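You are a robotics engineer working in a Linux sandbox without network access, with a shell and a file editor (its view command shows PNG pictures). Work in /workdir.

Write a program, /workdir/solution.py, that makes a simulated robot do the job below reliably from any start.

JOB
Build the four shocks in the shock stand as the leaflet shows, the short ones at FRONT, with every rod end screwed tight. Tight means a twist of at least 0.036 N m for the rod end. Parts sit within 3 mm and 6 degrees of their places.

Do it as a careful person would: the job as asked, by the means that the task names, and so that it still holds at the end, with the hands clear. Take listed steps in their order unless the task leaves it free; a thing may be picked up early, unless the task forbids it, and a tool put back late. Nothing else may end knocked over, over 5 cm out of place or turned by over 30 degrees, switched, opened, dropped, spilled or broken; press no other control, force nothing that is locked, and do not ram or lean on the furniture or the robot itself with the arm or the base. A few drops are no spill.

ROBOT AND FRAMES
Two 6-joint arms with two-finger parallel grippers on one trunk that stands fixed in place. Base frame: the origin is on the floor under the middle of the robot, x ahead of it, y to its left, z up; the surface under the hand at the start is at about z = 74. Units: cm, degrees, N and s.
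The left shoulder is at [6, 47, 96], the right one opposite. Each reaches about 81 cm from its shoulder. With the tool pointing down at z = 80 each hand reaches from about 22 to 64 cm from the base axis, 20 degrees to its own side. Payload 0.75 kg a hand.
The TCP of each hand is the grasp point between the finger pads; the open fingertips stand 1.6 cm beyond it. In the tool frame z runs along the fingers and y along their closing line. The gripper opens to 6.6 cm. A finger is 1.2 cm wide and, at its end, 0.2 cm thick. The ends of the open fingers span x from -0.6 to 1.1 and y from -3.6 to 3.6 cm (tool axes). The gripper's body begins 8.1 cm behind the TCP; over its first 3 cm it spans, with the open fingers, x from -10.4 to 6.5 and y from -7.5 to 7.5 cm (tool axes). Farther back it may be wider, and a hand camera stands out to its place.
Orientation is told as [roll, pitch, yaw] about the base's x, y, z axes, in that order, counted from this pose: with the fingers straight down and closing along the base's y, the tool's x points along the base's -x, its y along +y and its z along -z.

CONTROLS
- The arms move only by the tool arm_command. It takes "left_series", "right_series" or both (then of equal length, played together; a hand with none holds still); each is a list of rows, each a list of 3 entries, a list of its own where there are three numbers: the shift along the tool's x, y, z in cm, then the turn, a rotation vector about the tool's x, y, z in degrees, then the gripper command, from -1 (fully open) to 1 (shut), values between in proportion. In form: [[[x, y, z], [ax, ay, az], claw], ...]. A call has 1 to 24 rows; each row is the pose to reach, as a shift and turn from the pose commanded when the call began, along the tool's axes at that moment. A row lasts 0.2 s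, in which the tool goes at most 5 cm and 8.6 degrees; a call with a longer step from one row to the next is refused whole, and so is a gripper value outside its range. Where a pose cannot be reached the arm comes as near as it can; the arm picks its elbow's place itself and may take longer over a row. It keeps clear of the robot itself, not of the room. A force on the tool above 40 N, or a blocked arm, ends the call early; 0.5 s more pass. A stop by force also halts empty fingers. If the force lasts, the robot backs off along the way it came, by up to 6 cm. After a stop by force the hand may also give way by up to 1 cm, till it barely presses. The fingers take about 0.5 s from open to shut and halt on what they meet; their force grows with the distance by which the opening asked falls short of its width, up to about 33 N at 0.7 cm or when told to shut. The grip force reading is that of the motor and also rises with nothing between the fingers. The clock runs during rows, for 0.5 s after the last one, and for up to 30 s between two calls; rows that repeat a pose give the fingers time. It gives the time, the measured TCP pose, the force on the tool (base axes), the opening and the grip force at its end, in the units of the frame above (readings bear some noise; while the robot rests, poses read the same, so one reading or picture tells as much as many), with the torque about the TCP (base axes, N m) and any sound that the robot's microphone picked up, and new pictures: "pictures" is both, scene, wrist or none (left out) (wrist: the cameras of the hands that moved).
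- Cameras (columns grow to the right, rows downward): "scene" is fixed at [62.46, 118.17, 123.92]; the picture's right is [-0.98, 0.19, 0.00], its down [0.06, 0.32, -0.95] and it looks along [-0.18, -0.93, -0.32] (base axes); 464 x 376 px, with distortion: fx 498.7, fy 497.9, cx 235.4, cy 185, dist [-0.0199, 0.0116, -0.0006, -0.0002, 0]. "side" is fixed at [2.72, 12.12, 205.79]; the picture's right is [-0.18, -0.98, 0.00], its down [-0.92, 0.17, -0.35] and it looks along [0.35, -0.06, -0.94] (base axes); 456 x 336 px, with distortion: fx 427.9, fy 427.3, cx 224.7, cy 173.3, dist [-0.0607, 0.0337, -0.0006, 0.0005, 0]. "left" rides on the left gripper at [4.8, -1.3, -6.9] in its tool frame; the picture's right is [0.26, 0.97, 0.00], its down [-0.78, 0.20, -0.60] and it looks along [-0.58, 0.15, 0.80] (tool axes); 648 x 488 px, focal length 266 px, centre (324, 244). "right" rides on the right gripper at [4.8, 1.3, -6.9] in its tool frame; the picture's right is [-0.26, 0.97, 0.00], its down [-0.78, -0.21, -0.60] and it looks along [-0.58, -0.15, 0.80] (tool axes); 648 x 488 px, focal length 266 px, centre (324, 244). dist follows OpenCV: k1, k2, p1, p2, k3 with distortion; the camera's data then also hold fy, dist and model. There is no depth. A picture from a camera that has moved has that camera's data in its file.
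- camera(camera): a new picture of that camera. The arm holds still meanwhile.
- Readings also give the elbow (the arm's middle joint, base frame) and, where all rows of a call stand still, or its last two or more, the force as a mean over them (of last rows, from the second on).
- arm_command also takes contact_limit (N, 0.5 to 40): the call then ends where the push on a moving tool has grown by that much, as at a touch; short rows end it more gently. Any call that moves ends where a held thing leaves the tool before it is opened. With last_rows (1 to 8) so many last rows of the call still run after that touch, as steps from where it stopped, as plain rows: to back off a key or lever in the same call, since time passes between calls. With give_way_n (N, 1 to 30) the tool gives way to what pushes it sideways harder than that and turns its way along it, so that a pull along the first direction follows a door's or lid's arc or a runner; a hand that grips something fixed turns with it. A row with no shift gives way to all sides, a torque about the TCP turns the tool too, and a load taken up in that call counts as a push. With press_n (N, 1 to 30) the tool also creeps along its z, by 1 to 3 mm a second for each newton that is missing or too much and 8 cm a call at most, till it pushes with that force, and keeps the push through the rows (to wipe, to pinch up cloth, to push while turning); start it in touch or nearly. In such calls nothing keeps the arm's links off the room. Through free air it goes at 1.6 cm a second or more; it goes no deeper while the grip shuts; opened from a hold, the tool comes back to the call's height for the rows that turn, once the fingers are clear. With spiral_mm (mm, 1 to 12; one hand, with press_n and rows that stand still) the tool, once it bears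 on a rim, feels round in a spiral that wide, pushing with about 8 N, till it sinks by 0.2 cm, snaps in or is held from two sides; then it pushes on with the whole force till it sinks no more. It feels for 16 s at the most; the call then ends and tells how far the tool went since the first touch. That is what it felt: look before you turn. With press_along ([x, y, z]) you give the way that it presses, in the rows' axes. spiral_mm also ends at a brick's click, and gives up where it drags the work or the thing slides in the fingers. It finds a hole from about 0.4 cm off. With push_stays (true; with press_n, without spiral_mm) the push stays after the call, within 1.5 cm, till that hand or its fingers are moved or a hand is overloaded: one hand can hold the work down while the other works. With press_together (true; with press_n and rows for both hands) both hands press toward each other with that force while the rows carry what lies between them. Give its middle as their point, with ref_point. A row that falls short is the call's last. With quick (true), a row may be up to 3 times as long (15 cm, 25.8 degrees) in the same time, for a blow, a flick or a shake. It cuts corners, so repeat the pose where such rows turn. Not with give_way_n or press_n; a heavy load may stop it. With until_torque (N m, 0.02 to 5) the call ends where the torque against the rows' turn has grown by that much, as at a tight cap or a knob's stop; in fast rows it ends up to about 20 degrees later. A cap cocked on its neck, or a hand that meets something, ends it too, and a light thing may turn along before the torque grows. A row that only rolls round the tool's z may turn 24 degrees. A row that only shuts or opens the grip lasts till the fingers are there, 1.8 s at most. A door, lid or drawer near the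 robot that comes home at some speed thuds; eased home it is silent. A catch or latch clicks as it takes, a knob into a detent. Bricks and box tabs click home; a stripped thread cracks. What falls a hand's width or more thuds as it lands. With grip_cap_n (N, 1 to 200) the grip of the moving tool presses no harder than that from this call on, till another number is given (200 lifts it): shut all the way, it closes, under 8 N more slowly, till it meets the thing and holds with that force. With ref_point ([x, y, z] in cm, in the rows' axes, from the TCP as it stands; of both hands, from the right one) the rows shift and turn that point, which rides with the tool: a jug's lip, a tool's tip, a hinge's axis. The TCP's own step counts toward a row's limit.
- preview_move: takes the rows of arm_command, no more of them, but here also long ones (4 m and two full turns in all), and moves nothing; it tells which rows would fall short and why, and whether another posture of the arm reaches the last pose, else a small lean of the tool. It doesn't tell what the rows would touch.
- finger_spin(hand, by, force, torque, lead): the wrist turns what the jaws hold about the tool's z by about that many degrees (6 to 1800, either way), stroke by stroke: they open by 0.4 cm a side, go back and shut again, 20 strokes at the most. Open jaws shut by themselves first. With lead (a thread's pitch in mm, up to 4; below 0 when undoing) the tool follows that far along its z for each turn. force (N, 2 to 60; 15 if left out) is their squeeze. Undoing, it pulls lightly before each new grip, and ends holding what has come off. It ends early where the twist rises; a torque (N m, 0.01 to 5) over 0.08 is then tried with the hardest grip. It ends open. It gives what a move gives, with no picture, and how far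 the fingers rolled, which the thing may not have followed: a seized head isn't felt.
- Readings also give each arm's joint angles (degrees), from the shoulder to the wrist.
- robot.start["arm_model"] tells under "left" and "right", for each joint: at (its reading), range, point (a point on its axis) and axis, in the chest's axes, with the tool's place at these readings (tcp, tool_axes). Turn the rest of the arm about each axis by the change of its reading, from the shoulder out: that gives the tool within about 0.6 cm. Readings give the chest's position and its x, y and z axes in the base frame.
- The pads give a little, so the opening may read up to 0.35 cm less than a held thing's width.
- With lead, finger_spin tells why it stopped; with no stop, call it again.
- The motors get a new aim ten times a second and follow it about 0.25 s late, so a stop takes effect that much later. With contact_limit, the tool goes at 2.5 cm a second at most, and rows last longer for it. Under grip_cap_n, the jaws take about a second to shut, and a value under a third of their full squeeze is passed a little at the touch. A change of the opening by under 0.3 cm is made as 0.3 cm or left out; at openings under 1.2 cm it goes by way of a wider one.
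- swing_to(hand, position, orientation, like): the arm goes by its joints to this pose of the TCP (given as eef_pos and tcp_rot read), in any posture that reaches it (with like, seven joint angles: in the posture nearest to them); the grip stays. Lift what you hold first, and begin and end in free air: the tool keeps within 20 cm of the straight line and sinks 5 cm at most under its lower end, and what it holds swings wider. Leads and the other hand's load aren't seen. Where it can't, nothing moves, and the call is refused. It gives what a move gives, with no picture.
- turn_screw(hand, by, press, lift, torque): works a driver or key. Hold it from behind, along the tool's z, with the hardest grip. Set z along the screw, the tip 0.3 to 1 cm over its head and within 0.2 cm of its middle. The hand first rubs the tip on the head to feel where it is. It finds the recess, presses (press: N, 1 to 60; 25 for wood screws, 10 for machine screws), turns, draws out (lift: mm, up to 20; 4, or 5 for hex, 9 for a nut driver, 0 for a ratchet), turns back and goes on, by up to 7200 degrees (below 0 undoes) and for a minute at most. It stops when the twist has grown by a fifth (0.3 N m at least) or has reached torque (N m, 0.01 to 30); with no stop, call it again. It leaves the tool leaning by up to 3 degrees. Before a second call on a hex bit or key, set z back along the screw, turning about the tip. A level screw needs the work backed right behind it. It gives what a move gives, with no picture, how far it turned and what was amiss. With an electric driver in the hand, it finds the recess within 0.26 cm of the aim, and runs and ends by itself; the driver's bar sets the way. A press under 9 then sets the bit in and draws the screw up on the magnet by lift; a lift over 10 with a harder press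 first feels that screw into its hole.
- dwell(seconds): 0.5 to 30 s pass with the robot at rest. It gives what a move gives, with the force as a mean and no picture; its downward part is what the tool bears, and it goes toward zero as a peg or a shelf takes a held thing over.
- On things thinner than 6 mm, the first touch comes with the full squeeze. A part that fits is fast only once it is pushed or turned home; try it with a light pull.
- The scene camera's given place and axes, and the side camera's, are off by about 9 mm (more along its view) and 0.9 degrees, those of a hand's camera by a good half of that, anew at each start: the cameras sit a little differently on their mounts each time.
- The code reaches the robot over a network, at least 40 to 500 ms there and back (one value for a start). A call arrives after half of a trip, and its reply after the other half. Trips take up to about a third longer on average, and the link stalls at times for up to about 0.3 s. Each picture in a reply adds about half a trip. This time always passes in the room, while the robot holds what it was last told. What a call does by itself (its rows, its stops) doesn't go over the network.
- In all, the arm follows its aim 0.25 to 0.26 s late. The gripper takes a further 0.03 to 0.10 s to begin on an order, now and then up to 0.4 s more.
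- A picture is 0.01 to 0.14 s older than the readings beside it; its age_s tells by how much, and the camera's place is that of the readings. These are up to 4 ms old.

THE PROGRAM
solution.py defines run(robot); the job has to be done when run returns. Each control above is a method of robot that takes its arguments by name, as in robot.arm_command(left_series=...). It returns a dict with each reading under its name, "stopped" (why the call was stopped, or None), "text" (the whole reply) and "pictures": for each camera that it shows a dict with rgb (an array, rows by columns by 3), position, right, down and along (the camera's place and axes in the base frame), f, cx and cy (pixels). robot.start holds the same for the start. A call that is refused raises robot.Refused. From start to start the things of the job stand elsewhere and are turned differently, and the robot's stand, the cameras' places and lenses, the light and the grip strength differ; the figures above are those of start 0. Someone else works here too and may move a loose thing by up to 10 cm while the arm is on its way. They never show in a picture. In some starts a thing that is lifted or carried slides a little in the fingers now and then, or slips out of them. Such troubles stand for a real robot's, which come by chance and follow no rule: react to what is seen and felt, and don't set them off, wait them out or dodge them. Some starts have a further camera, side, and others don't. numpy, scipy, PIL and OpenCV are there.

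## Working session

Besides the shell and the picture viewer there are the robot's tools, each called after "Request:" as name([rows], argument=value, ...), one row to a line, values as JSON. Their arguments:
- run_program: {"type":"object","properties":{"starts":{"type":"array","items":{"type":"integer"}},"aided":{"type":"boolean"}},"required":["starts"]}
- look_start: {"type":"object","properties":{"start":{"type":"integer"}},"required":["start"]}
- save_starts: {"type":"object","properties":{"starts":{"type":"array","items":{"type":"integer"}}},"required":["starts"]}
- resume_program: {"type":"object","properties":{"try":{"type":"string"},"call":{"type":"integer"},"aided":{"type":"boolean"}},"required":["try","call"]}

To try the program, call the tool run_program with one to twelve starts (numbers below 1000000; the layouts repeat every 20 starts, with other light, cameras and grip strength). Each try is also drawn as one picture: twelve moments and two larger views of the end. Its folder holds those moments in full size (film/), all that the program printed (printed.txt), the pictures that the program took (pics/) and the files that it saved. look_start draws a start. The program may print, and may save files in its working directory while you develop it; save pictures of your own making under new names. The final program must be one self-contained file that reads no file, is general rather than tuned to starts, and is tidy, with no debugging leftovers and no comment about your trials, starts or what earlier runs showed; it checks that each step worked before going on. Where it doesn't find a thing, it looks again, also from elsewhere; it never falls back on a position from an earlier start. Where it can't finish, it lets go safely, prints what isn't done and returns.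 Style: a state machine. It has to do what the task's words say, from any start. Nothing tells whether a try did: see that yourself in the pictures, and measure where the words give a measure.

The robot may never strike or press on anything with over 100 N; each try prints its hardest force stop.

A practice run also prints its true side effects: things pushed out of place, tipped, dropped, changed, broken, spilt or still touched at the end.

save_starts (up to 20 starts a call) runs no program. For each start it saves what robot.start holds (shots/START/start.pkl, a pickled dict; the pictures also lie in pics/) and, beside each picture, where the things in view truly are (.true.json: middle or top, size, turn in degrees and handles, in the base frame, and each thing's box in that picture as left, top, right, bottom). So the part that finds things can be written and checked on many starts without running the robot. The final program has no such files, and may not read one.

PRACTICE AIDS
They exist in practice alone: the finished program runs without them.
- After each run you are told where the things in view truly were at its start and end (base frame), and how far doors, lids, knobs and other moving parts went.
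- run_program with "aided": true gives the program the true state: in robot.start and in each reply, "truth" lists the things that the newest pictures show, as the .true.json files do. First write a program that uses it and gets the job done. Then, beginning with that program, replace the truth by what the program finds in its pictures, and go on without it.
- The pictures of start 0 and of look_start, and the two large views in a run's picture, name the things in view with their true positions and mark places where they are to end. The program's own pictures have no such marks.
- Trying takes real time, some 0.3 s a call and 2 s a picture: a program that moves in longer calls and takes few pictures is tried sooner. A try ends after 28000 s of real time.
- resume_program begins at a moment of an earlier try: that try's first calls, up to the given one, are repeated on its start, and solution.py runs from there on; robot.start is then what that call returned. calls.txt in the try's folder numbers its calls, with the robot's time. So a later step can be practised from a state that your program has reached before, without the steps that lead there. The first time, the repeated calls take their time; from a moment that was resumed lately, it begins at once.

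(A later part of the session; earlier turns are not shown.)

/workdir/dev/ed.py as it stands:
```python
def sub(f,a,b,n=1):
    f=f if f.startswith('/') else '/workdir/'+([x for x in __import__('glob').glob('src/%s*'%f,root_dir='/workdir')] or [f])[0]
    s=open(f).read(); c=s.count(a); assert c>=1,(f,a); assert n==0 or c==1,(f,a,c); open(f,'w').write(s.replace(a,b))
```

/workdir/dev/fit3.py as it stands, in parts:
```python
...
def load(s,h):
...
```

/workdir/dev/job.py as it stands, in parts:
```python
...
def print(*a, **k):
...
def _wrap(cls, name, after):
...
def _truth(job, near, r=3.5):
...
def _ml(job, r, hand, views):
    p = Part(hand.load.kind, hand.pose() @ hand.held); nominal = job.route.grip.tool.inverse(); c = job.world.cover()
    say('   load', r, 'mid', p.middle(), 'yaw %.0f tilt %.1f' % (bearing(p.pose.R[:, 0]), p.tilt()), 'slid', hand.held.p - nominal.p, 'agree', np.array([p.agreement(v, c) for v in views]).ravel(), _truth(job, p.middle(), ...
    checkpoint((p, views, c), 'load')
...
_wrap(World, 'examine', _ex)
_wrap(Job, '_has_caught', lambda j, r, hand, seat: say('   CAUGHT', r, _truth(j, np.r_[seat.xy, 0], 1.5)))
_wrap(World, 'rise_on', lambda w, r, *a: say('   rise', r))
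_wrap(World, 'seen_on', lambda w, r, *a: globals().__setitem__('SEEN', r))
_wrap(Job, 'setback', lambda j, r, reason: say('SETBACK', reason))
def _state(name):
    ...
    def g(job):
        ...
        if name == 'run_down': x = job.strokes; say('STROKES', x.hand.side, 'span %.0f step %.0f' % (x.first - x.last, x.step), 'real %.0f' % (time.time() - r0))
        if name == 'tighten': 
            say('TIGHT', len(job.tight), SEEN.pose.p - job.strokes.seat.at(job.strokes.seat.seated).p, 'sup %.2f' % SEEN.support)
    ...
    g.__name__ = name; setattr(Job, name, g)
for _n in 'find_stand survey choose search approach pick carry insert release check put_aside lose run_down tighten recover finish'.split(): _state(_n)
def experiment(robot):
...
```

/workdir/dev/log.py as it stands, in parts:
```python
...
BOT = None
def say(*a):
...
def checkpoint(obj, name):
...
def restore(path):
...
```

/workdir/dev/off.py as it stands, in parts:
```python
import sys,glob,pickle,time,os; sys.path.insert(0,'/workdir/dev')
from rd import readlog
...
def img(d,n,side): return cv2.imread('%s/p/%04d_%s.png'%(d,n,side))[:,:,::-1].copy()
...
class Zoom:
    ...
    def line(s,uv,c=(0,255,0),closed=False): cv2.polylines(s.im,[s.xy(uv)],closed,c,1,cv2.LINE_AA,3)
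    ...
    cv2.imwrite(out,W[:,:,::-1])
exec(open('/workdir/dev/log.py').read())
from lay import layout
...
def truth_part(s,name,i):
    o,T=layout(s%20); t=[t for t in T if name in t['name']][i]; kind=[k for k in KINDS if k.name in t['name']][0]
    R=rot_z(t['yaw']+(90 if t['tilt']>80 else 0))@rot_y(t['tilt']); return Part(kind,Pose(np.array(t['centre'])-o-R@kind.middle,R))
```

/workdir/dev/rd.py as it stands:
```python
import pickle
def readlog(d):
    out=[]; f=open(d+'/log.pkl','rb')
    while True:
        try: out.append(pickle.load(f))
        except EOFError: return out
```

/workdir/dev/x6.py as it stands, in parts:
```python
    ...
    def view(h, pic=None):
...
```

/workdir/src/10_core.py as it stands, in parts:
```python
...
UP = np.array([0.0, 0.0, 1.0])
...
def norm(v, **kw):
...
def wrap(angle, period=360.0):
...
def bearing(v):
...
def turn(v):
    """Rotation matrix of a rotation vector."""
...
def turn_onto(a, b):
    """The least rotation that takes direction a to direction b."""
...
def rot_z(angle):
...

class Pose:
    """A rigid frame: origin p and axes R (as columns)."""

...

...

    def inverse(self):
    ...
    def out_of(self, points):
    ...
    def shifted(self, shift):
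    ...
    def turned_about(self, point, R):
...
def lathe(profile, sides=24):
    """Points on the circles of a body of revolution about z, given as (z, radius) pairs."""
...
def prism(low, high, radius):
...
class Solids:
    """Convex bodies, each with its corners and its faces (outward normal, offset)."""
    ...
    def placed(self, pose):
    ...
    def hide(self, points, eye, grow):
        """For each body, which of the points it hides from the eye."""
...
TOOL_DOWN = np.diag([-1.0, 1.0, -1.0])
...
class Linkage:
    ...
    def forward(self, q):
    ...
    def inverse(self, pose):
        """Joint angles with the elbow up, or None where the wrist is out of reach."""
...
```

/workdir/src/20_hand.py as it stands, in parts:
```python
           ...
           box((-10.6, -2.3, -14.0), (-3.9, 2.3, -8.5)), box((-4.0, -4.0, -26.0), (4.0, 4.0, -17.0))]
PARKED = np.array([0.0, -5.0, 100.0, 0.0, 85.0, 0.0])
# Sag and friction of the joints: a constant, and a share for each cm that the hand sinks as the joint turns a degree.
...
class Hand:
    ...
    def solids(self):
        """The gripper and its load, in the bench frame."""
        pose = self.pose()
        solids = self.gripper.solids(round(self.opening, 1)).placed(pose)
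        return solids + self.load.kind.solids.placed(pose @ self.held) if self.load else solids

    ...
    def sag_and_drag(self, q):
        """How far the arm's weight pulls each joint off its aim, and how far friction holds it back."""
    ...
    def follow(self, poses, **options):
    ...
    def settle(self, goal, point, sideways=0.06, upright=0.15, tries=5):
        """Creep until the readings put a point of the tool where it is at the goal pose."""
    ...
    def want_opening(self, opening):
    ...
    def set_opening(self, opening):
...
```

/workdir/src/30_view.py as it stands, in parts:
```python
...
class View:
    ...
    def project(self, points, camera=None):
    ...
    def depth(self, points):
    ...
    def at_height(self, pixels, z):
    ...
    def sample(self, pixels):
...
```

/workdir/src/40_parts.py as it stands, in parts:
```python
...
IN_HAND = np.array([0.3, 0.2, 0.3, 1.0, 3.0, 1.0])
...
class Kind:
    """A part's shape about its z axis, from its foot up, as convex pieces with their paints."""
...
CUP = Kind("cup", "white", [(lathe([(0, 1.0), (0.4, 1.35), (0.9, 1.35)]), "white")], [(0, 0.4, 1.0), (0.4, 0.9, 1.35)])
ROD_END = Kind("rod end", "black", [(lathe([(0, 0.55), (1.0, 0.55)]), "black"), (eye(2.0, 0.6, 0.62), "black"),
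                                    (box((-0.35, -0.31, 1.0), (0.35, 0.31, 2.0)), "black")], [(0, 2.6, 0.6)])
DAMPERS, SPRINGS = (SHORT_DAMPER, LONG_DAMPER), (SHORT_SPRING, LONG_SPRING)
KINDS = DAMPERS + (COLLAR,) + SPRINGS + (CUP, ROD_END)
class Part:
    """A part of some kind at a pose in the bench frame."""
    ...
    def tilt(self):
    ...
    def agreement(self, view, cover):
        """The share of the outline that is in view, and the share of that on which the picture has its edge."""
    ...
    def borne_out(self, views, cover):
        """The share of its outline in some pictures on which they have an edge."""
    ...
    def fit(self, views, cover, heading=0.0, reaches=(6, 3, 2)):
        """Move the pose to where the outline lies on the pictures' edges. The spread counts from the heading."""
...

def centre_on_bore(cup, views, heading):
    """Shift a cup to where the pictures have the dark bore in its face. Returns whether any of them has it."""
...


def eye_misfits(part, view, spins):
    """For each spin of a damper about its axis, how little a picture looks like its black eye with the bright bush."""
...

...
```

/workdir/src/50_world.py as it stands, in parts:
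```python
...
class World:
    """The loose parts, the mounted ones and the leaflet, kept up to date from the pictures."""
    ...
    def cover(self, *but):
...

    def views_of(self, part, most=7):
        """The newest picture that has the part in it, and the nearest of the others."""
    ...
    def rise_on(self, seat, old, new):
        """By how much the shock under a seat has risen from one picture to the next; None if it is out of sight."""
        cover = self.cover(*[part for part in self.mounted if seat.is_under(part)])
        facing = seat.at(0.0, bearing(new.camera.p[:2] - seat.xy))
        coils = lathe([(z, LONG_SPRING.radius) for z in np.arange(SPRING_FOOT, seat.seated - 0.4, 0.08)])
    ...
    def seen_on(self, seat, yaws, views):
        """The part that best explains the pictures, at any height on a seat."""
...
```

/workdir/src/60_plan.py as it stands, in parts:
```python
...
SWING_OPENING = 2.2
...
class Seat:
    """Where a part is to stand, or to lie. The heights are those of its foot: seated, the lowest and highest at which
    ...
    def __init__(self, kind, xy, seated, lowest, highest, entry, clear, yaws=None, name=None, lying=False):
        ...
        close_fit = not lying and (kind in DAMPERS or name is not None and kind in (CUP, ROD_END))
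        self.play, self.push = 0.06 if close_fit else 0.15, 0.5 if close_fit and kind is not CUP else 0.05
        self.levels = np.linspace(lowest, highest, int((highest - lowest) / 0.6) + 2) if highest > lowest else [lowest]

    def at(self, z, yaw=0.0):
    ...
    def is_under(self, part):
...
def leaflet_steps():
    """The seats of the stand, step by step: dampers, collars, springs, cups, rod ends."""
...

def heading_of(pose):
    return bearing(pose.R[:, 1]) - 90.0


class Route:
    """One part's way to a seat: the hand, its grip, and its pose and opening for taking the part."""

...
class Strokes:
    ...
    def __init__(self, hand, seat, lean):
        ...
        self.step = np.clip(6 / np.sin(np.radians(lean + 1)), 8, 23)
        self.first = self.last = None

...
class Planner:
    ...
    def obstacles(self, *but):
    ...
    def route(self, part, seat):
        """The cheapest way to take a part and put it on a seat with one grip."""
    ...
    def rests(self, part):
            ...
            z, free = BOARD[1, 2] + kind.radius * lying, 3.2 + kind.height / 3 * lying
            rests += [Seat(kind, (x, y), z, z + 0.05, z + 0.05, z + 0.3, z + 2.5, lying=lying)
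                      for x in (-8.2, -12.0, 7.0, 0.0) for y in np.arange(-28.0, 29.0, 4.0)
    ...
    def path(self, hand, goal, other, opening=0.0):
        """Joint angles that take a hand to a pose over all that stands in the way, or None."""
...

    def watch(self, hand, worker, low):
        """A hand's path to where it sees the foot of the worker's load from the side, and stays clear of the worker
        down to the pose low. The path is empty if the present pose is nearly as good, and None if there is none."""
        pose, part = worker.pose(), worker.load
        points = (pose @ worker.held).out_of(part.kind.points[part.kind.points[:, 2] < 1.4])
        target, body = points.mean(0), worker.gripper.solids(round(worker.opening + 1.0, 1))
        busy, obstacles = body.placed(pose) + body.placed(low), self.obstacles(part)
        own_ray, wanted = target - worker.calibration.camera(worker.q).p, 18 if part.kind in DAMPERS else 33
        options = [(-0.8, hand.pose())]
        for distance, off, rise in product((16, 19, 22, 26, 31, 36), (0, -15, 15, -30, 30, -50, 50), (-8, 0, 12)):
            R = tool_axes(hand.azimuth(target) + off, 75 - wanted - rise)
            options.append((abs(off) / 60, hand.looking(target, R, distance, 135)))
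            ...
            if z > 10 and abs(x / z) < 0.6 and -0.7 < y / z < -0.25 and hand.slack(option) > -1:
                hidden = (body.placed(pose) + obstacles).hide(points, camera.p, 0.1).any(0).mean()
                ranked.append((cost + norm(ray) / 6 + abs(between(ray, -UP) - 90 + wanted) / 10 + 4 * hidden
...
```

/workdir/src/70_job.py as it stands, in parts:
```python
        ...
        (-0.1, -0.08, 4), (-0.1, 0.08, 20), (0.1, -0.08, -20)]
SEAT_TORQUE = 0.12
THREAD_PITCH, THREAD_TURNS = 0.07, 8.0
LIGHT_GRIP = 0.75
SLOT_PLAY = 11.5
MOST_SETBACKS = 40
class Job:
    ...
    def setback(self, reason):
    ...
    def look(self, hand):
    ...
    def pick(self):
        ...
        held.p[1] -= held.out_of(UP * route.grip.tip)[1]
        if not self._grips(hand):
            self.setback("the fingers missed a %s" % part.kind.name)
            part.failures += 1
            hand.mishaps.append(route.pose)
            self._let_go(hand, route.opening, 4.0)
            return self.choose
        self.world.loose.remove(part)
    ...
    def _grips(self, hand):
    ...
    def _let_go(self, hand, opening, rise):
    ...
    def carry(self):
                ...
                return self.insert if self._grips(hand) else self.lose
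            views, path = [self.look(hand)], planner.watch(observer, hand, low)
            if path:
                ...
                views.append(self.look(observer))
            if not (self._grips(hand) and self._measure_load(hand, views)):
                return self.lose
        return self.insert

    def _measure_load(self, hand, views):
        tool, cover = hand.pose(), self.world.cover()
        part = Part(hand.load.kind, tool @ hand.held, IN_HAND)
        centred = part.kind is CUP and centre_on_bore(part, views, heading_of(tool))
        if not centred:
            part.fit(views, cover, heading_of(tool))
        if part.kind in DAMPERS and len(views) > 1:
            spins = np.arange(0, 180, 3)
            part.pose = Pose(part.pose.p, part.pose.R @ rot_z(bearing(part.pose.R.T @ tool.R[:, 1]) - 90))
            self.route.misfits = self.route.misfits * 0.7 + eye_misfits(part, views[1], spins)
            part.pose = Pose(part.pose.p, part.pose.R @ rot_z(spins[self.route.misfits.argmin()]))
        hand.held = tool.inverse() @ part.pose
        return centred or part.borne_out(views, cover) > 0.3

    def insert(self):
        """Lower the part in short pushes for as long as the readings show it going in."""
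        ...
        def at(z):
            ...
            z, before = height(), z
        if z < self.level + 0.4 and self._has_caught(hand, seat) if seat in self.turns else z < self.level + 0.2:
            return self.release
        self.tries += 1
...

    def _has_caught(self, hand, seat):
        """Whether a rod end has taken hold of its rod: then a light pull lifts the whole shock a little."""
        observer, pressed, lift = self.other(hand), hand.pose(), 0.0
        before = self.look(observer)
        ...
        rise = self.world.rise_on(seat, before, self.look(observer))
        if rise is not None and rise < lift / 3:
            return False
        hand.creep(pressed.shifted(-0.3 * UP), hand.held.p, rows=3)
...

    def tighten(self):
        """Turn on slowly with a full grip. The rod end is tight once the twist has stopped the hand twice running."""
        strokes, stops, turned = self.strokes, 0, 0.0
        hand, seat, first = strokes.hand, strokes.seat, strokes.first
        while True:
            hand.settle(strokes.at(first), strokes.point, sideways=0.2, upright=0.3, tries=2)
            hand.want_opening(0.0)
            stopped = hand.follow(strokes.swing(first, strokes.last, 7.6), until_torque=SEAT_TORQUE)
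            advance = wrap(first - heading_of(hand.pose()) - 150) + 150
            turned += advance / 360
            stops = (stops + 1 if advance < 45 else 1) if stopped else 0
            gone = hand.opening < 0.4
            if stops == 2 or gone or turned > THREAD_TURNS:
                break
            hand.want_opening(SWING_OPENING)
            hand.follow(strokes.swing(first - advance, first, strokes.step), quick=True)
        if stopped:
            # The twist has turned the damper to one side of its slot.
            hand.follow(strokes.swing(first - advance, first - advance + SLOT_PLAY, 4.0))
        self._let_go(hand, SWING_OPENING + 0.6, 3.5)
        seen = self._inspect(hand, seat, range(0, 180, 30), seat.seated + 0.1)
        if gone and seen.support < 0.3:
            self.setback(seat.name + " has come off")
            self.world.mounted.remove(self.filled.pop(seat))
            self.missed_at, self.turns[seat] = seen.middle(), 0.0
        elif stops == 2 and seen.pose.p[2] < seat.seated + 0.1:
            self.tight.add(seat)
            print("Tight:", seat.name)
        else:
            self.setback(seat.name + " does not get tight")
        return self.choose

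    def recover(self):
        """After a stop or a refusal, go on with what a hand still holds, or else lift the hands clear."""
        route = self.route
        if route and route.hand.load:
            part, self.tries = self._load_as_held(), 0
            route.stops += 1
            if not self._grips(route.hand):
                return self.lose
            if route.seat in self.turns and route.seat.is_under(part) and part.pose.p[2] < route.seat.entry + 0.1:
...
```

View /workdir/v/m.png

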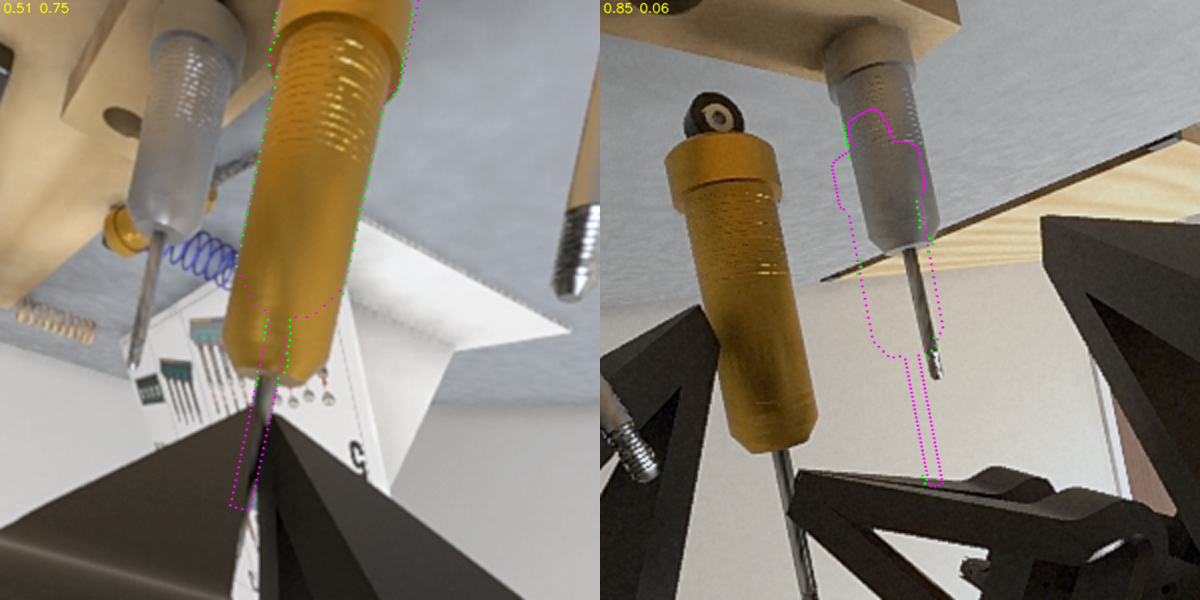

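```bash
cd /workdir; cp -r src old/src_018; cat > /tmp/e.py <<'E'
import sys; sys.path.insert(0,'/workdir/dev')
from ed import sub
import re
# ---- cup in hand
sub('40','''ROD_END = Kind(''','''HELD_CUP = Kind("held cup", None, [(lathe([(0, 1.0), (0.38, 1.0)], 36), None),
                                   (lathe([(0.38, 1.37), (0.83, 1.37), (0.9, 1.3)], 36), None)], CUP.bulk)
ROD_END = Kind(''')
s=open('src/40_parts.py').read(); a=s.index('def centre_on_bore'); b=s.index('def eye_misfits')
s=s[:a]+'''def centred_on_bore(cup, view):
    """A cup's pose, shifted at its height to where a picture has the dark bore in its face, if it has."""
    middle = cup.out_of(CUP.height * UP)
    centre = view.project(middle)
    spokes = view.project(cup.out_of(lathe([(CUP.height, 0.235)], 12))) - centre
    lengths = norm(spokes, axis=1, keepdims=True)
    steps = np.linspace(-0.5, 0.5, 61) * view.f / view.depth(middle)
    shifts = np.stack(np.meshgrid(steps, steps), -1).reshape(-1, 2)
    inner, outer = (np.log(view.sample(centre + shifts[:, None] + spokes * scale).sum(2) + 10)
                    for scale in (0.6, 1.2 + 1.5 / lengths))
    rise = np.minimum(outer - inner, 0.25)
    contrast = rise.mean(1) + rise.min(1)
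    top = (contrast > contrast.max() - 0.03) & (norm(shifts - shifts[contrast.argmax()], axis=1) < lengths.max())
    shift = view.at_height(centre + shifts[top].mean(0), middle[2]) - middle
    return cup.shifted(shift) if contrast.max() > 0.15 and norm(shift) < 0.7 else cup


def seen_in_hand(kind, tool, held, views, cover):
    """A held part as the pictures have it, or None. It may have slid in the fingers or swung about their closing line."""
    expected, heading = tool @ held, heading_of(tool)
    if kind is CUP:
        part = Part(HELD_CUP, centred_on_bore(expected, views[0]), IN_HAND * [1, 1, 0.4, 1, 1, 1])
        part.fit(views, cover, heading)
        return part if part.agreement(views[0], cover)[1] > 0.6 and part.tilt() < 7 else None
    trials = []
    for swing, sink in ((0, 0), (0, 0.8), (-12, 0), (12, 0), (0, 1.6), (-28, 0), (28, 0)):
        part = Part(kind, expected.turned_about(tool.out_of(UP), turn(swing * tool.R[:, 1])).shifted(-sink * UP), IN_HAND)
        part.fit(views, cover, heading)
        part.support = part.borne_out(views, cover) - 0.1 * bool(trials)
        trials.append(part)
        if part.support > 0.6:
            break
    best = max(trials, key=lambda trial: trial.support)
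    return best if best.support > 0.35 else None


'''+s[b:]
open('src/40_parts.py','w').write(s)
sub('60','''def heading_of(pose):
    return bearing(pose.R[:, 1]) - 90.0


''','')
sub('10','''class Pose:
''','''def heading_of(pose):
    return bearing(pose.R[:, 1]) - 90.0


class Pose:
''')
s=open('src/70_job.py').read(); a=s.index('    def _measure_load'); b=s.index('    def insert(')
s=s[:a]+'''    def _measure_load(self, hand, views):
        tool = hand.pose()
        part = seen_in_hand(hand.load.kind, tool, hand.held, views, self.world.cover())
        if part and part.kind in DAMPERS and len(views) > 1:
            spins = np.arange(0, 180, 3)
            part.pose = Pose(part.pose.p, part.pose.R @ rot_z(bearing(part.pose.R.T @ tool.R[:, 1]) - 90))
            self.route.misfits = self.route.misfits * 0.7 + eye_misfits(part, views[1], spins)
            part.pose = Pose(part.pose.p, part.pose.R @ rot_z(spins[self.route.misfits.argmin()]))
        if part:
            hand.held = tool.inverse() @ part.pose
        return part

'''+s[b:]
open('src/70_job.py','w').write(s)
sub('70','''            if not (self._grips(hand) and self._measure_load(hand, views)):
                return self.lose
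''','''            if not self._grips(hand):
                return self.lose
            if not self._measure_load(hand, views) and seat.name:
                self.setback("a %s sits badly in the fingers" % seat.kind.name)
                return self.put_aside
''')
sub('70','planner.watch(observer, hand, low)','planner.watch(observer, hand, low, seat)')
# ---- rests, rod end catch
sub('60','''        self.play, self.push = 0.06 if close_fit else 0.15, 0.5 if close_fit and kind is not CUP else 0.05
''','''        self.play, self.push = 0.06 if close_fit else 0.15, 0.5 if close_fit and kind is not CUP else 0.05
        self.leeway = 1.0 if not (name or close_fit) else 0.4 if kind is ROD_END else 0.2
''')
sub('60','Seat(kind, (x, y), z, z + 0.05, z + 0.05, z + 0.3, z + 2.5, lying=lying)','Seat(kind, (x, y), z, z + 0.05, z + 0.5, z + 0.6, z + 2.5, lying=lying)')
sub('60','int((highest - lowest) / 0.6) + 2)','int((highest - lowest) / 0.6) + 2 + (name is None))')
sub('70','''        if z < self.level + 0.4 and self._has_caught(hand, seat) if seat in self.turns else z < self.level + 0.2:
''','''        if z < self.level + seat.leeway and (seat not in self.turns or self._has_caught(hand, seat, z)):
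''')
sub('70','''    def _has_caught(self, hand, seat):
        """Whether a rod end has taken hold of its rod: then a light pull lifts the whole shock a little."""
''','''    def _has_caught(self, hand, seat, z):
        """Whether a rod end, pushed down to z, has taken hold of its rod: then a light pull lifts the whole shock."""
''')
sub('70','''        if rise is not None and rise < lift / 3:
''','''        if z > self.level + 0.08 if rise is None else rise < lift / 3:
''')
sub('50','''    def views_of(''','''    def cover_of(self, seat, *but):
        """All that may hide the shock under a seat."""
        return self.cover(*but, *[part for part in self.mounted if seat.is_under(part)])

    def views_of(''')
sub('50','''        cover = self.cover(*[part for part in self.mounted if seat.is_under(part)])
        facing''','''        cover = self.cover_of(seat)
        facing''')
sub('60','''    def watch(self, hand, worker, low):
        """A hand's path to where it sees the foot of the worker's load from the side, and stays clear of the worker
        down to the pose low. The path is empty if the present pose is nearly as good, and None if there is none."""
''','''    def watch(self, hand, worker, low, seat):
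        """A hand's path to where it sees the foot of the worker's load from the side, and stays clear of the worker
        down to the pose low. The path is empty if the present pose is nearly as good, and None if there is none.
        With a rod end the spring under it has to show as well."""
''')
sub('60','''        busy, obstacles = body.placed(pose) + body.placed(low), self.obstacles(part)
''','''        busy, obstacles = body.placed(pose) + body.placed(low), self.obstacles(part)
        screens = body.placed(pose) + self.world.cover_of(seat) + self.world.leaflet
        if seat in self.world.screwed_on if False else part.kind is ROD_END and seat.name:
            points = np.vstack([points, seat.at(0.0).out_of(lathe([(seat.seated - 2.5, 1.0), (seat.seated - 4.5, 1.0)], 6))])
'''.replace('seat in self.world.screwed_on if False else ',''))
sub('60','hidden = (body.placed(pose) + obstacles).hide(','hidden = screens.hide(')
# ---- forearm
sub('20','''        """The gripper and its load, in the bench frame."""
        pose = self.pose()
        solids = self.gripper.solids(round(self.opening, 1)).placed(pose)
''','''        """The gripper, the forearm and the load, in the bench frame."""
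        pose, elbow = self.pose(), self.calibration.elbow(self.q)
        forearm = Pose(elbow, turn_onto(UP, pose.out_of(-self.linkage.tool * UP) - elbow))
        solids = self.gripper.solids(round(self.opening, 1)).placed(pose) + FOREARM.placed(forearm)
''')
sub('20','''PARKED = ''','''FOREARM = Solids([prism(0.0, 32.0, 4.5)])
PARKED = ''')
# ---- tighten
s=open('src/70_job.py').read(); a=s.index('    def tighten('); b=s.index('    def recover(')
s=s[:a]+'''    def tighten(self):
        """Turn on with a full grip. The rod end is tight once its eye stands still while the fingers twist on it."""
        strokes = self.strokes
        hand, seat, first = strokes.hand, strokes.seat, strokes.first
        eye, twist, turned = None, 0.0, 0.0
        while turned < THREAD_TURNS:
            yaw = self._eye_yaw(first)
            if yaw is None:
                break
            if eye is None or abs(wrap(yaw - eye, 180)) > 10:
                eye, twist = yaw, 0.0
            if abs(wrap(twist, 180)) > 35:
                return self.centre
            hand.want_opening(0.0)
            hand.follow(strokes.swing(first, strokes.last, 7.6), until_torque=SEAT_TORQUE)
            advance = wrap(first - heading_of(hand.pose()) - 150) + 150
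            twist, turned = twist + advance, turned + max(advance / 360, 0.15)
            hand.want_opening(SWING_OPENING)
            hand.follow(strokes.swing(first - advance, first, strokes.step), quick=True)
        self._let_go(hand, SWING_OPENING + 0.6, 3.5)
        seen = self._inspect(hand, seat, EYE_YAWS, seat.seated + 0.1)
        if seen.support < 0.3:
            self.world.mounted.remove(self.filled.pop(seat))
            self.missed_at, self.turns[seat] = seen.middle(), 0.0
        self.setback(seat.name + (" does not get tight" if seat in self.filled else " has come off"))
        return self.choose

    def _eye_yaw(self, heading):
        """Settle the open fingers round the rod end and see how its eye is turned; None if it is not there."""
        strokes = self.strokes
        strokes.hand.settle(strokes.at(heading), strokes.point, sideways=0.2, upright=0.3, tries=2)
        seen = self.world.seen_on(strokes.seat, EYE_YAWS, [self.look(strokes.hand)])
        strokes.eye = bearing(seen.pose.R[:, 0])
        return strokes.eye if seen.support > 0.35 else None

    def centre(self):
        """The twist has turned the damper to one side of its slot. Take the rod end by its shank and turn it back."""
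        strokes = self.strokes
        hand, seat, eye = strokes.hand, strokes.seat, strokes.eye
        start = min(np.arange(strokes.first - 5, strokes.last, -5), key=lambda heading: abs(wrap(heading - eye, 180)))
        hand.follow(strokes.swing(strokes.first, start - 5, strokes.step), quick=True)
        self._eye_yaw(start)
        hand.want_opening(0.0)
        hand.follow(strokes.swing(start, start + SLOT_PLAY, 3.0))
        hand.set_opening(SWING_OPENING)
        self.world.seen_on(strokes.seat, EYE_YAWS, [self.look(strokes.hand)])
        self._let_go(hand, SWING_OPENING + 0.6, 3.5)
        if self._inspect(hand, seat, EYE_YAWS, seat.seated + 0.1).pose.p[2] < seat.seated + 0.1:
            self.tight.add(seat)
            print("Tight:", seat.name)
        else:
            self.setback(seat.name + " is stuck too high")
        return self.choose

'''+s[b:]
open('src/70_job.py','w').write(s)
sub('70','SEAT_TORQUE = 0.12','SEAT_TORQUE = 0.16')
sub('70','SLOT_PLAY = 11.5','SLOT_PLAY = 7.5\nEYE_YAWS = range(0, 180, 30)')
sub('60','self.first = self.last = None','self.first = self.last = self.eye = None')
# dev
sub('dev/log.py',"[k for k in KINDS if","[k for k in KINDS + (HELD_CUP,) if")
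sub('dev/job.py',"say('   load', r,","say('   load', bool(r),")
sub('dev/job.py',"    p = Part(hand.load.kind, hand.pose() @ hand.held); nominal","    p = Part(HELD_CUP if hand.load.kind is CUP else hand.load.kind, hand.pose() @ hand.held); nominal")
sub('dev/job.py',"lambda j, r, hand, seat: say('   CAUGHT', r,","lambda j, r, hand, seat, z: say('   CAUGHT', r, '%.2f' % (z - j.level),")
sub('dev/job.py',"_wrap(World, 'seen_on', lambda w, r, *a: globals().__setitem__('SEEN', r))","""def _seen(w, r, seat, yaws, views):
    globals()['SEEN'] = r
    if yaws is EYE_YAWS: say('   eye %.1f sup %.2f' % (wrap(bearing(r.pose.R[:, 0]), 180), r.support), r.pose.p - seat.at(seat.seated).p, 'hd %.1f' % heading_of(views[-1].hand.pose()), [t for t in _truth(None, r.middle(), 1.5) if 'damper' in t or 'rod' in t]); checkpoint((r, views, w.cover_of(seat)), 'eye')
_wrap(World, 'seen_on', _seen)""")
sub('dev/job.py',"if name == 'tighten': ","if name == 'centre':")
sub('dev/job.py',"run_down tighten recover","run_down tighten centre recover")
E
python3 /tmp/e.py; cat > dev/t_cup6.py <<'E'
exec(open('/workdir/dev/off.py').read())
import re
C=pickle.load(open('/tmp/cups2.pkl','rb')); R=[]; TT=pickle.load(open('/tmp/cups.pkl','rb'))
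for d,n,p,Rm,T in C:
    _,views,c=restore(f'{d}/ck/{n:04d}_load.pkl'); v=views[0]; tool=v.hand.pose()
    b=seen_in_hand(CUP,tool,tool.inverse()@Pose(p,Rm),views,c)
    if b is None: print('NONE',d,n); continue
    R.append(np.r_[b.middle()-[x[2] for x in TT if x[:2]==(d,n)][0],b.agreement(v,c)[1],b.tilt()])
R=np.array(R); print('mean',R.mean(0).round(3),'sd',R.std(0).round(3),'max',np.abs(R).max(0),R.min(0))
for d,n0 in (('/workdir/runs/018_start43',416),('/workdir/runs/018_start55',366),('/workdir/runs/018_start42',396)):
    p,Rm=[(x[2],x[3]) for x in C if x[:2]==(d,n0)][0]
    _,views,c=restore(f'{d}/ck/{n0:04d}_load.pkl'); held=views[0].hand.pose().inverse()@Pose(p,Rm); k=0
    for l in open(d+'/log.txt'):
        if '  load ' in l and int(l[1:].split()[0])>n0 and k<(2 if '42' in d else 7):
            k+=1; n=int(l[1:].split()[0]); _,views,c=restore(f'{d}/ck/{n:04d}_load.pkl'); tool=views[0].hand.pose()
            b=seen_in_hand(CUP,tool,held,views,c); print(d[14:],n,b and (b.middle(),'tilt %.0f'%b.tilt(),np.array([b.agreement(x,c) for x in views]).ravel()),re.findall(r"spring cup \[[^\]]*\] y\S+ t\d+",l)[:1])
E
python3 dev/t_cup6.py
```

```text
mean [-0.04  0.    0.07  0.85  1.34] sd [0.05 0.06 0.06 0.08 0.77] max [0.12 0.12 0.2  1.   3.25] [-0.12 -0.12 -0.1   0.68  0.34]
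018_start43 425 None ['spring cup [ 0.1 -7.  89.3] y-28.0 t49']
018_start43 432 None ['spring cup [ 0.2 -7.1 89.4] y-27.0 t48']
018_start43 439 None ['spring cup [ 0.3 -7.1 89.3] y-34.0 t56']
018_start43 450 None ['spring cup [ 0.1 -7.1 89.4] y-33.0 t56']
018_start43 459 None ['spring cup [ 0.3 -7.1 89.5] y-33.0 t56']
018_start43 467 None ['spring cup [ 0.3 -7.2 89.6] y-33.0 t55']
018_start43 475 None ['spring cup [ 0.3 -7.1 89.3] y-33.0 t56']
018_start55 373 None ['spring cup [ 0.1 -7.3 89.4] y-120.0 t24']
018_start55 381 None ['spring cup [ 0.  -7.3 89.6] y-120.0 t21']
018_start55 390 None ['spring cup [-0.2 -7.4 89.6] y-121.0 t19']
018_start55 400 None ['spring cup [-0.2 -7.4 89.5] y-121.0 t19']
018_start55 407 None ['spring cup [-0.1 -7.3 89.6] y-121.0 t19']
018_start55 417 None ['spring cup [-0.2 -7.5 89.5] y-121.0 t19']
018_start55 428 None ['spring cup [-0.1 -7.2 89.6] y-121.0 t18']
018_start42 405 (array([ 0.19,  7.35, 87.73]), 'tilt 1', array([0.36, 0.83, 0.12, 1.  ])) ['spring cup [ 0.2  7.4 87.7] y1.0 t0']
018_start42 413 (array([ 0.08,  7.23, 87.84]), 'tilt 0', array([0.36, 0.76, 0.12, 0.88])) ['spring cup [ 0.1  7.3 87.8] y1.0 t0']
```

```bash
cd /workdir; cat > dev/fake.py <<'E'
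# a stand-in robot for typos: goes where told, shows the newest logged picture of that hand
class Fake:
    class Refused(Exception): pass
    def __init__(s,d,n):
        s.d=d; s.L=readlog(d); s.n=n; s.t=0; s.truth=None; s.txt=sys.stdout; s.n0=n; s.width=1.03
    def reply(s,h,q,claw):
        r=dict(h.reply); P=h.linkage.forward(q); R=P.R@TOOL_DOWN
        r[h.side+'_joint angles']=list(np.insert(q,2,0)); r[h.side+'_eef_pos']=list(P.p); r[h.side+'_tcp_rot']=[bearing([R[2,2],R[2,1]]),-np.degrees(np.arcsin(R[2,0])),bearing(R[:2,0])]
        r[h.side+'_opening']=max((1-claw)*3.3,s.width); r['stopped']=None; r['text']=''; return r
    def arm_command(s,**k):
        side=[x for x in k if 'series' in x][0][:-7]; h=[h for h in s.job.hands if h.side==side][0]; row=k[side+'_series'][-1]
        q=h.linkage.inverse(h.aim@Pose(row[0],turn(row[1]))); s.n+=1; return s.reply(h,q+h.sag_and_drag(q)[0],row[2])
    def swing_to(s,hand,**k):
        h=[h for h in s.job.hands if h.side==hand][0]; return s.reply(h,h.q,h.claw)
    def camera(s,camera):
        h=[h for h in s.job.hands if h.side==camera][0]; s.n+=1
        n=min((n for n,name,kw,r in s.L if name=='camera' and kw['camera']==camera),key=lambda n:abs(n-s.n0))
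        p=dict(s.L[n][3]['pictures'][camera]); p['rgb']=img(s.d,n,camera); c=h.linkage.forward(h.q)@h.calibration.mount
        p['position'],p['right'],p['down'],p['along']=c.p,*c.R.T; return {'pictures':{camera:p}}
def faked(d,name):
    global BOT
    d='/workdir/runs/'+d; BOT=Fake(d,int(name[:4])); job,_=restore(d+'/ck/'+name); BOT.job=job
    for a,b in zip(sum(job.steps,[]),sum(leaflet_steps(),[])): a.__dict__.update(b.__dict__)
    return job
E
cat > /tmp/a.py <<'E'
exec(open('/workdir/dev/off.py').read()); exec(open('/workdir/dev/fake.py').read())
job=faked('018_start42','0519_tighten_.pkl')
so=World.seen_on
def f(w,*a):
    r=so(w,*a); r.support=.8; r.pose=a[0].at(a[0].seated,20); return r
World.seen_on=f
print(job.tighten(),BOT.n); print(job.centre(),BOT.n)
job=faked('018_start43','0422_carry_.pkl'); BOT.width=2.53; s=job.carry
for i in range(5): s=s(); print(s.__name__,BOT.n,job.route.seat.xy,job.level)
job=faked('018_start55','0885_carry_.pkl'); BOT.width=.57; s=job.carry(); print(s.__name__,job.hands[0].pose().p,job.hands[0].calibration.camera(job.hands[0].q).p)
print(job.insert().__name__)
E
time python3 /tmp/a.py
```

```text
<bound method Job.centre of <__main__.Job object at 0x7fc9317d3770>> 524
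Tight: the rod end of shock 2
<bound method Job.choose of <__main__.Job object at 0x7fc9317d3770>> 533
Setback: a cup sits badly in the fingers
put_aside 425 [ 0.  -7.2] 86.79999999999998
carry 425 [ 7. -8.] 86.79999999999998
insert 429 [ 7. -8.] 75.17500000000001
release 431 [ 7. -8.] 75.17500000000001
check 433 [ 7. -8.] 75.17500000000001
insert [-7.94 15.3  98.6 ] [-12.75  21.92  99.04]
carry
real	0m3.684s
user	0m3.664s
sys	0m0.192s
```

```bash
cd /workdir; python3 build.py dev/job.py dev/drop.py "DROPS=[('rod end',0.6)]" SETBACKS=10
```

```text
2307 lines
```

Request:
run_program(starts=[61,64,66,67], aided=true)

```text
start 61: the program ran to its end; ended at 1693 s after 757 calls; force stops 0; side effects: none; picture: runs/019_start61/film.png
truly, at the start (base frame, cm): short damper middle [51.5, 16.2, 80.4], turned -90.0 degrees; spring collar middle [33.5, 26.2, 75.3], turned -90.0 degrees; short spring middle [54.2, -22.4, 77.9], turned -78.0 degrees; spring cup middle [31.6, -11.9, 75.3], turned 115.0 degrees; short damper middle [51.5, 27.2, 80.4], turned -65.0 degrees; spring collar middle [29.9, 20.4, 75.3], turned 18.0 degrees; short spring middle [29.2, -17.3, 77.9], turned -158.0 degrees; spring cup middle [33.0, -3.5, 75.3], turned 162.0 degrees; long damper middle [51.5, 10.7, 81.2], turned -110.0 degrees; spring collar middle [33.5, 14.6, 75.3], turned -90.0 degrees; long spring middle [27.2, -39.2, 77.8], turned -166.0 degrees; spring cup middle [38.4, -17.9, 75.3], turned 38.0 degrees; long damper middle [51.5, 21.7, 81.2], turned -80.0 degrees; spring collar middle [29.9, 31.2, 74.9], turned 176.0 degrees; long spring middle [37.3, -26.9, 78.7], turned -129.0 degrees; spring cup middle [30.1, 2.2, 75.3], turned 43.0 degrees
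truly, at the end (base frame, cm): short damper middle [45.0, 5.4, 81.2], turned -90.0 degrees; spring collar middle [45.1, -4.1, 78.7], turned -171.0 degrees; short spring middle [45.1, 0.7, 82.1], turned -40.0 degrees; spring cup middle [45.1, 0.7, 85.1], turned 118.0 degrees; short damper middle [45.1, 0.6, 81.2], turned -92.0 degrees; spring collar middle [45.0, 5.4, 78.7], turned -59.0 degrees; short spring middle [45.0, 5.4, 82.1], turned 132.0 degrees; spring cup middle [45.1, -4.1, 86.7], turned 149.0 degrees; long damper middle [45.1, -4.1, 82.0], turned -88.0 degrees; spring collar middle [45.0, -9.0, 78.7], turned -75.0 degrees; long spring middle [44.9, -9.0, 82.9], turned -137.0 degrees; spring cup middle [44.9, -9.0, 86.7], turned 66.0 degrees; long damper middle [45.0, -9.0, 82.0], turned -90.0 degrees; spring collar middle [45.1, 0.7, 78.7], turned 171.0 degrees; long spring middle [45.0, -4.1, 82.9], turned -111.0 degrees; spring cup middle [45.0, 5.4, 85.1], turned -37.0 degrees
In place: the short damper of shock 1
In place: the short damper of shock 2
In place: the long damper of shock 3
In place: the long damper of shock 4
In place: the collar of shock 1
In place: the collar of shock 4
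In place: the collar of shock 2
In place: the collar of shock 3
In place: the long spring of shock 3
In place: the long spring of shock 4
In place: the short spring of shock 2
In place: the short spring of shock 1
In place: the cup of shock 1
In place: the cup of shock 3
In place: the cup of shock 4
In place: the cup of shock 2
Setback: injected drop
Setback: a rod end slipped from the fingers
In place: the rod end of shock 2
Tight: the rod end of shock 2
In place: the rod end of shock 3
Tight: the rod end of shock 3
In place: the rod end of shock 1
Tight: the rod end of shock 1
Setback: the right hand has no free way
Not done: the rod end of shock 4 is not in place

start 64: the program ran to its end; ended at 1793 s after 777 calls; force stops 0; side effects: none; picture: runs/019_start64/film.png
truly, at the start (base frame, cm): short damper middle [51.5, 11.2, 80.4], turned -90.0 degrees; spring collar middle [33.5, 21.2, 75.3], turned -90.0 degrees; short spring middle [58.0, -12.6, 75.3], turned -46.0 degrees; spring cup middle [41.5, -25.9, 75.3], turned -53.0 degrees; short damper middle [51.5, 22.2, 80.4], turned -65.0 degrees; spring collar middle [29.9, 14.9, 75.3], turned 178.0 degrees; short spring middle [29.2, -22.1, 77.9], turned -67.0 degrees; spring cup middle [33.5, -3.9, 75.3], turned -90.0 degrees; long damper middle [51.5, 5.7, 81.2], turned -110.0 degrees; spring collar middle [33.5, 9.6, 75.3], turned -90.0 degrees; long spring middle [39.8, -44.1, 77.8], turned 50.0 degrees; spring cup middle [29.1, -13.6, 75.3], turned -93.0 degrees; long damper middle [51.5, 16.7, 81.2], turned -80.0 degrees; spring collar middle [41.0, 21.2, 75.3], turned -90.0 degrees; long spring middle [52.4, -38.6, 78.7], turned -76.0 degrees; spring cup middle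 [33.5, -15.5, 75.3], turned -90.0 degrees
truly, at the end (base frame, cm): short damper middle [45.0, 0.4, 81.2], turned -84.0 degrees; spring collar middle [44.9, -4.5, 78.7], turned -82.0 degrees; short spring middle [45.0, 0.3, 82.1], turned -11.0 degrees; spring cup middle [45.0, -4.5, 85.1], turned -43.0 degrees; short damper middle [44.9, -4.5, 81.2], turned -89.0 degrees; spring collar middle [44.9, -9.3, 78.7], turned 180.0 degrees; short spring middle [45.0, -4.5, 82.1], turned -56.0 degrees; spring cup middle [45.0, 0.4, 85.1], turned -114.0 degrees; long damper middle [44.9, -9.3, 82.0], turned -90.0 degrees; spring collar middle [44.9, -14.1, 78.7], turned -104.0 degrees; long spring middle [44.9, -9.3, 82.9], turned 75.0 degrees; spring cup middle [44.9, -14.1, 86.7], turned -109.0 degrees; long damper middle [44.9, -14.1, 82.0], turned -90.0 degrees; spring collar middle [45.0, 0.3, 78.7], turned -87.0 degrees; long spring middle [44.9, -14.1, 82.9], turned -45.0 degrees; spring cup middle [44.9, -9.3, 86.7], turned -80.0 degrees
In place: the short damper of shock 1
In place: the short damper of shock 2
In place: the long damper of shock 3
In place: the long damper of shock 4
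In place: the collar of shock 4
In place: the collar of shock 1
In place: the collar of shock 3
Setback: the fingers missed a collar
Setback: a collar is not where it was
In place: the collar of shock 2
In place: the long spring of shock 3
In place: the long spring of shock 4
In place: the short spring of shock 2
In place: the short spring of shock 1
In place: the cup of shock 2
In place: the cup of shock 1
In place: the cup of shock 3
In place: the cup of shock 4
Setback: injected drop
Setback: a rod end slipped from the fingers
In place: the rod end of shock 2
Tight: the rod end of shock 2
In place: the rod end of shock 3
Tight: the rod end of shock 3
In place: the rod end of shock 4
Tight: the rod end of shock 4
In place: the rod end of shock 1
Tight: the rod end of shock 1
All four shocks are built and their rod ends are tight.

start 66: the program ran to its end; ended at 1665 s after 804 calls; force stops 0; side effects: none; picture: runs/019_start66/film.png
truly, at the start (base frame, cm): short damper middle [56.5, 1.2, 80.4], turned -90.0 degrees; spring collar middle [38.5, 11.2, 75.3], turned -90.0 degrees; short spring middle [64.5, -18.9, 77.0], turned -170.0 degrees; spring cup middle [34.6, -9.0, 75.3], turned 46.0 degrees; short damper middle [56.5, 12.2, 80.4], turned -65.0 degrees; spring collar middle [33.7, 7.6, 75.2], turned -6.0 degrees; short spring middle [42.6, -32.2, 77.9], turned -137.0 degrees; spring cup middle [48.6, -40.4, 75.3], turned -4.0 degrees; long damper middle [56.5, -4.3, 81.2], turned -110.0 degrees; spring collar middle [34.9, -1.2, 75.3], turned 159.0 degrees; long spring middle [61.6, -53.3, 75.2], turned 14.0 degrees; spring cup middle [35.6, -23.6, 75.3], turned 27.0 degrees; long damper middle [56.5, 6.7, 81.2],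 turned -80.0 degrees; spring collar middle [32.3, 21.1, 74.4], turned 84.0 degrees; long spring middle [54.3, -54.8, 75.3], turned 5.0 degrees; spring cup middle [35.3, -39.9, 75.3], turned 118.0 degrees
truly, at the end (base frame, cm): short damper middle [49.9, -14.5, 81.2], turned -90.0 degrees; spring collar middle [49.8, -24.1, 78.7], turned -94.0 degrees; short spring middle [49.9, -9.6, 82.1], turned -145.0 degrees; spring cup middle [49.9, -14.5, 85.1], turned 42.0 degrees; short damper middle [49.9, -9.7, 81.2], turned -90.0 degrees; spring collar middle [49.9, -19.3, 78.7], turned 70.0 degrees; short spring middle [49.9, -14.5, 82.1], turned -122.0 degrees; spring cup middle [49.9, -9.7, 85.1], turned 22.0 degrees; long damper middle [49.9, -24.1, 82.0], turned -90.0 degrees; spring collar middle [49.9, -14.5, 78.7], turned 148.0 degrees; long spring middle [49.9, -24.1, 82.9], turned -50.0 degrees; spring cup middle [49.9, -24.1, 86.7], turned 5.0 degrees; long damper middle [49.9, -19.3, 82.0], turned -89.0 degrees; spring collar middle [49.9, -9.7, 78.7], turned 121.0 degrees; long spring middle [49.9, -19.3, 82.9], turned -81.0 degrees; spring cup middle [49.9, -19.3, 86.7], turned 135.0 degrees
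In place: the long damper of shock 4
In place: the short damper of shock 2
In place: the short damper of shock 1
In place: the long damper of shock 3
In place: the collar of shock 2
In place: the collar of shock 4
In place: the collar of shock 1
In place: the collar of shock 3
In place: the short spring of shock 2
In place: the short spring of shock 1
In place: the long spring of shock 4
In place: the long spring of shock 3
In place: the cup of shock 3
In place: the cup of shock 1
In place: the cup of shock 4
In place: the cup of shock 2
Setback: injected drop
Setback: a rod end slipped from the fingers
In place: the rod end of shock 4
Tight: the rod end of shock 4
In place: the rod end of shock 3
Setback: the right arm stopped: stopped in row 8 (right hand): the held thing left the tool; the commanded pose is now the measured one
Tight: the rod end of shock 3
In place: the rod end of shock 2
Setback: the right arm stopped: stopped in row 8 (right hand): the held thing left the tool; the commanded pose is now the measured one
Tight: the rod end of shock 2
Setback: the right hand has no free way
Setback: the right hand has no free way
Setback: the right hand has no free way
Setback: the right hand has no free way
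Not done: the rod end of shock 1 is not in place

start 67: the program ran to its end; ended at 1398 s after 707 calls; force stops 0; side effects: none; picture: runs/019_start67/film.png
truly, at the start (base frame, cm): short damper middle [51.5, 11.2, 80.4], turned -90.0 degrees; spring collar middle [33.5, 21.2, 75.3], turned -90.0 degrees; short spring middle [57.4, -1.6, 77.0], turned 163.0 degrees; spring cup middle [33.5, 1.9, 75.3], turned -90.0 degrees; short damper middle [51.5, 22.2, 80.4], turned -65.0 degrees; spring collar middle [33.5, 15.4, 75.3], turned -90.0 degrees; short spring middle [29.3, -30.2, 77.9], turned 26.0 degrees; spring cup middle [29.8, -17.4, 75.3], turned -73.0 degrees; long damper middle [51.5, 5.7, 81.2], turned -110.0 degrees; spring collar middle [33.5, 9.6, 75.3], turned -90.0 degrees; long spring middle [42.1, -32.1, 78.7], turned 127.0 degrees; spring cup middle [29.6, -11.1, 75.3], turned 64.0 degrees; long damper middle [51.5, 16.7, 81.2], turned -80.0 degrees; spring collar middle [44.7, 32.7, 74.4], turned -30.0 degrees; long spring middle [47.0, -44.5, 77.8], turned -111.0 degrees; spring cup middle [43.8, -24.9, 75.3], turned 63.0 degrees
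truly, at the end (base frame, cm): short damper middle [45.0, 0.4, 81.2], turned -85.0 degrees; spring collar middle [45.0, -4.4, 78.7], turned -100.0 degrees; short spring middle [45.1, 0.3, 82.1], turned 100.0 degrees; spring cup middle [45.1, 0.3, 85.1], turned -140.0 degrees; short damper middle [45.0, -4.4, 81.2], turned -89.0 degrees; spring collar middle [45.1, -9.2, 78.7], turned -74.0 degrees; short spring middle [45.0, -4.4, 82.1], turned 42.0 degrees; spring cup middle [45.0, -9.2, 86.7], turned -74.0 degrees; long damper middle [45.0, -9.2, 82.0], turned -89.0 degrees; spring collar middle [45.0, -14.0, 78.7], turned -105.0 degrees; long spring middle [45.1, -9.2, 82.9], turned 155.0 degrees; spring cup middle [45.0, -4.3, 85.1], turned 52.0 degrees; long damper middle [44.9, -14.1, 82.0], turned -90.0 degrees; spring collar middle [45.1, 0.3, 78.7], turned -147.0 degrees; long spring middle [45.0, -14.0, 82.9], turned -64.0 degrees; spring cup middle [44.9, -14.1, 86.7], turned 78.0 degrees
In place: the short damper of shock 1
In place: the short damper of shock 2
In place: the long damper of shock 3
In place: the long damper of shock 4
In place: the collar of shock 4
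In place: the collar of shock 1
In place: the collar of shock 2
In place: the collar of shock 3
In place: the long spring of shock 4
In place: the long spring of shock 3
In place: the short spring of shock 2
In place: the short spring of shock 1
In place: the cup of shock 4
In place: the cup of shock 2
In place: the cup of shock 3
In place: the cup of shock 1
Setback: injected drop
Setback: a rod end slipped from the fingers
In place: the rod end of shock 2
Tight: the rod end of shock 2
In place: the rod end of shock 3
Tight: the rod end of shock 3
In place: the rod end of shock 4
Setback: the right arm stopped: stopped in row 8 (right hand): the held thing left the tool; the commanded pose is now the measured one
Tight: the rod end of shock 4
Setback: a rod end cannot be taken as planned
Setback: a rod end cannot be taken as planned
In place: the rod end of shock 1
Tight: the rod end of shock 1
All four shocks are built and their rod ends are tight.
```

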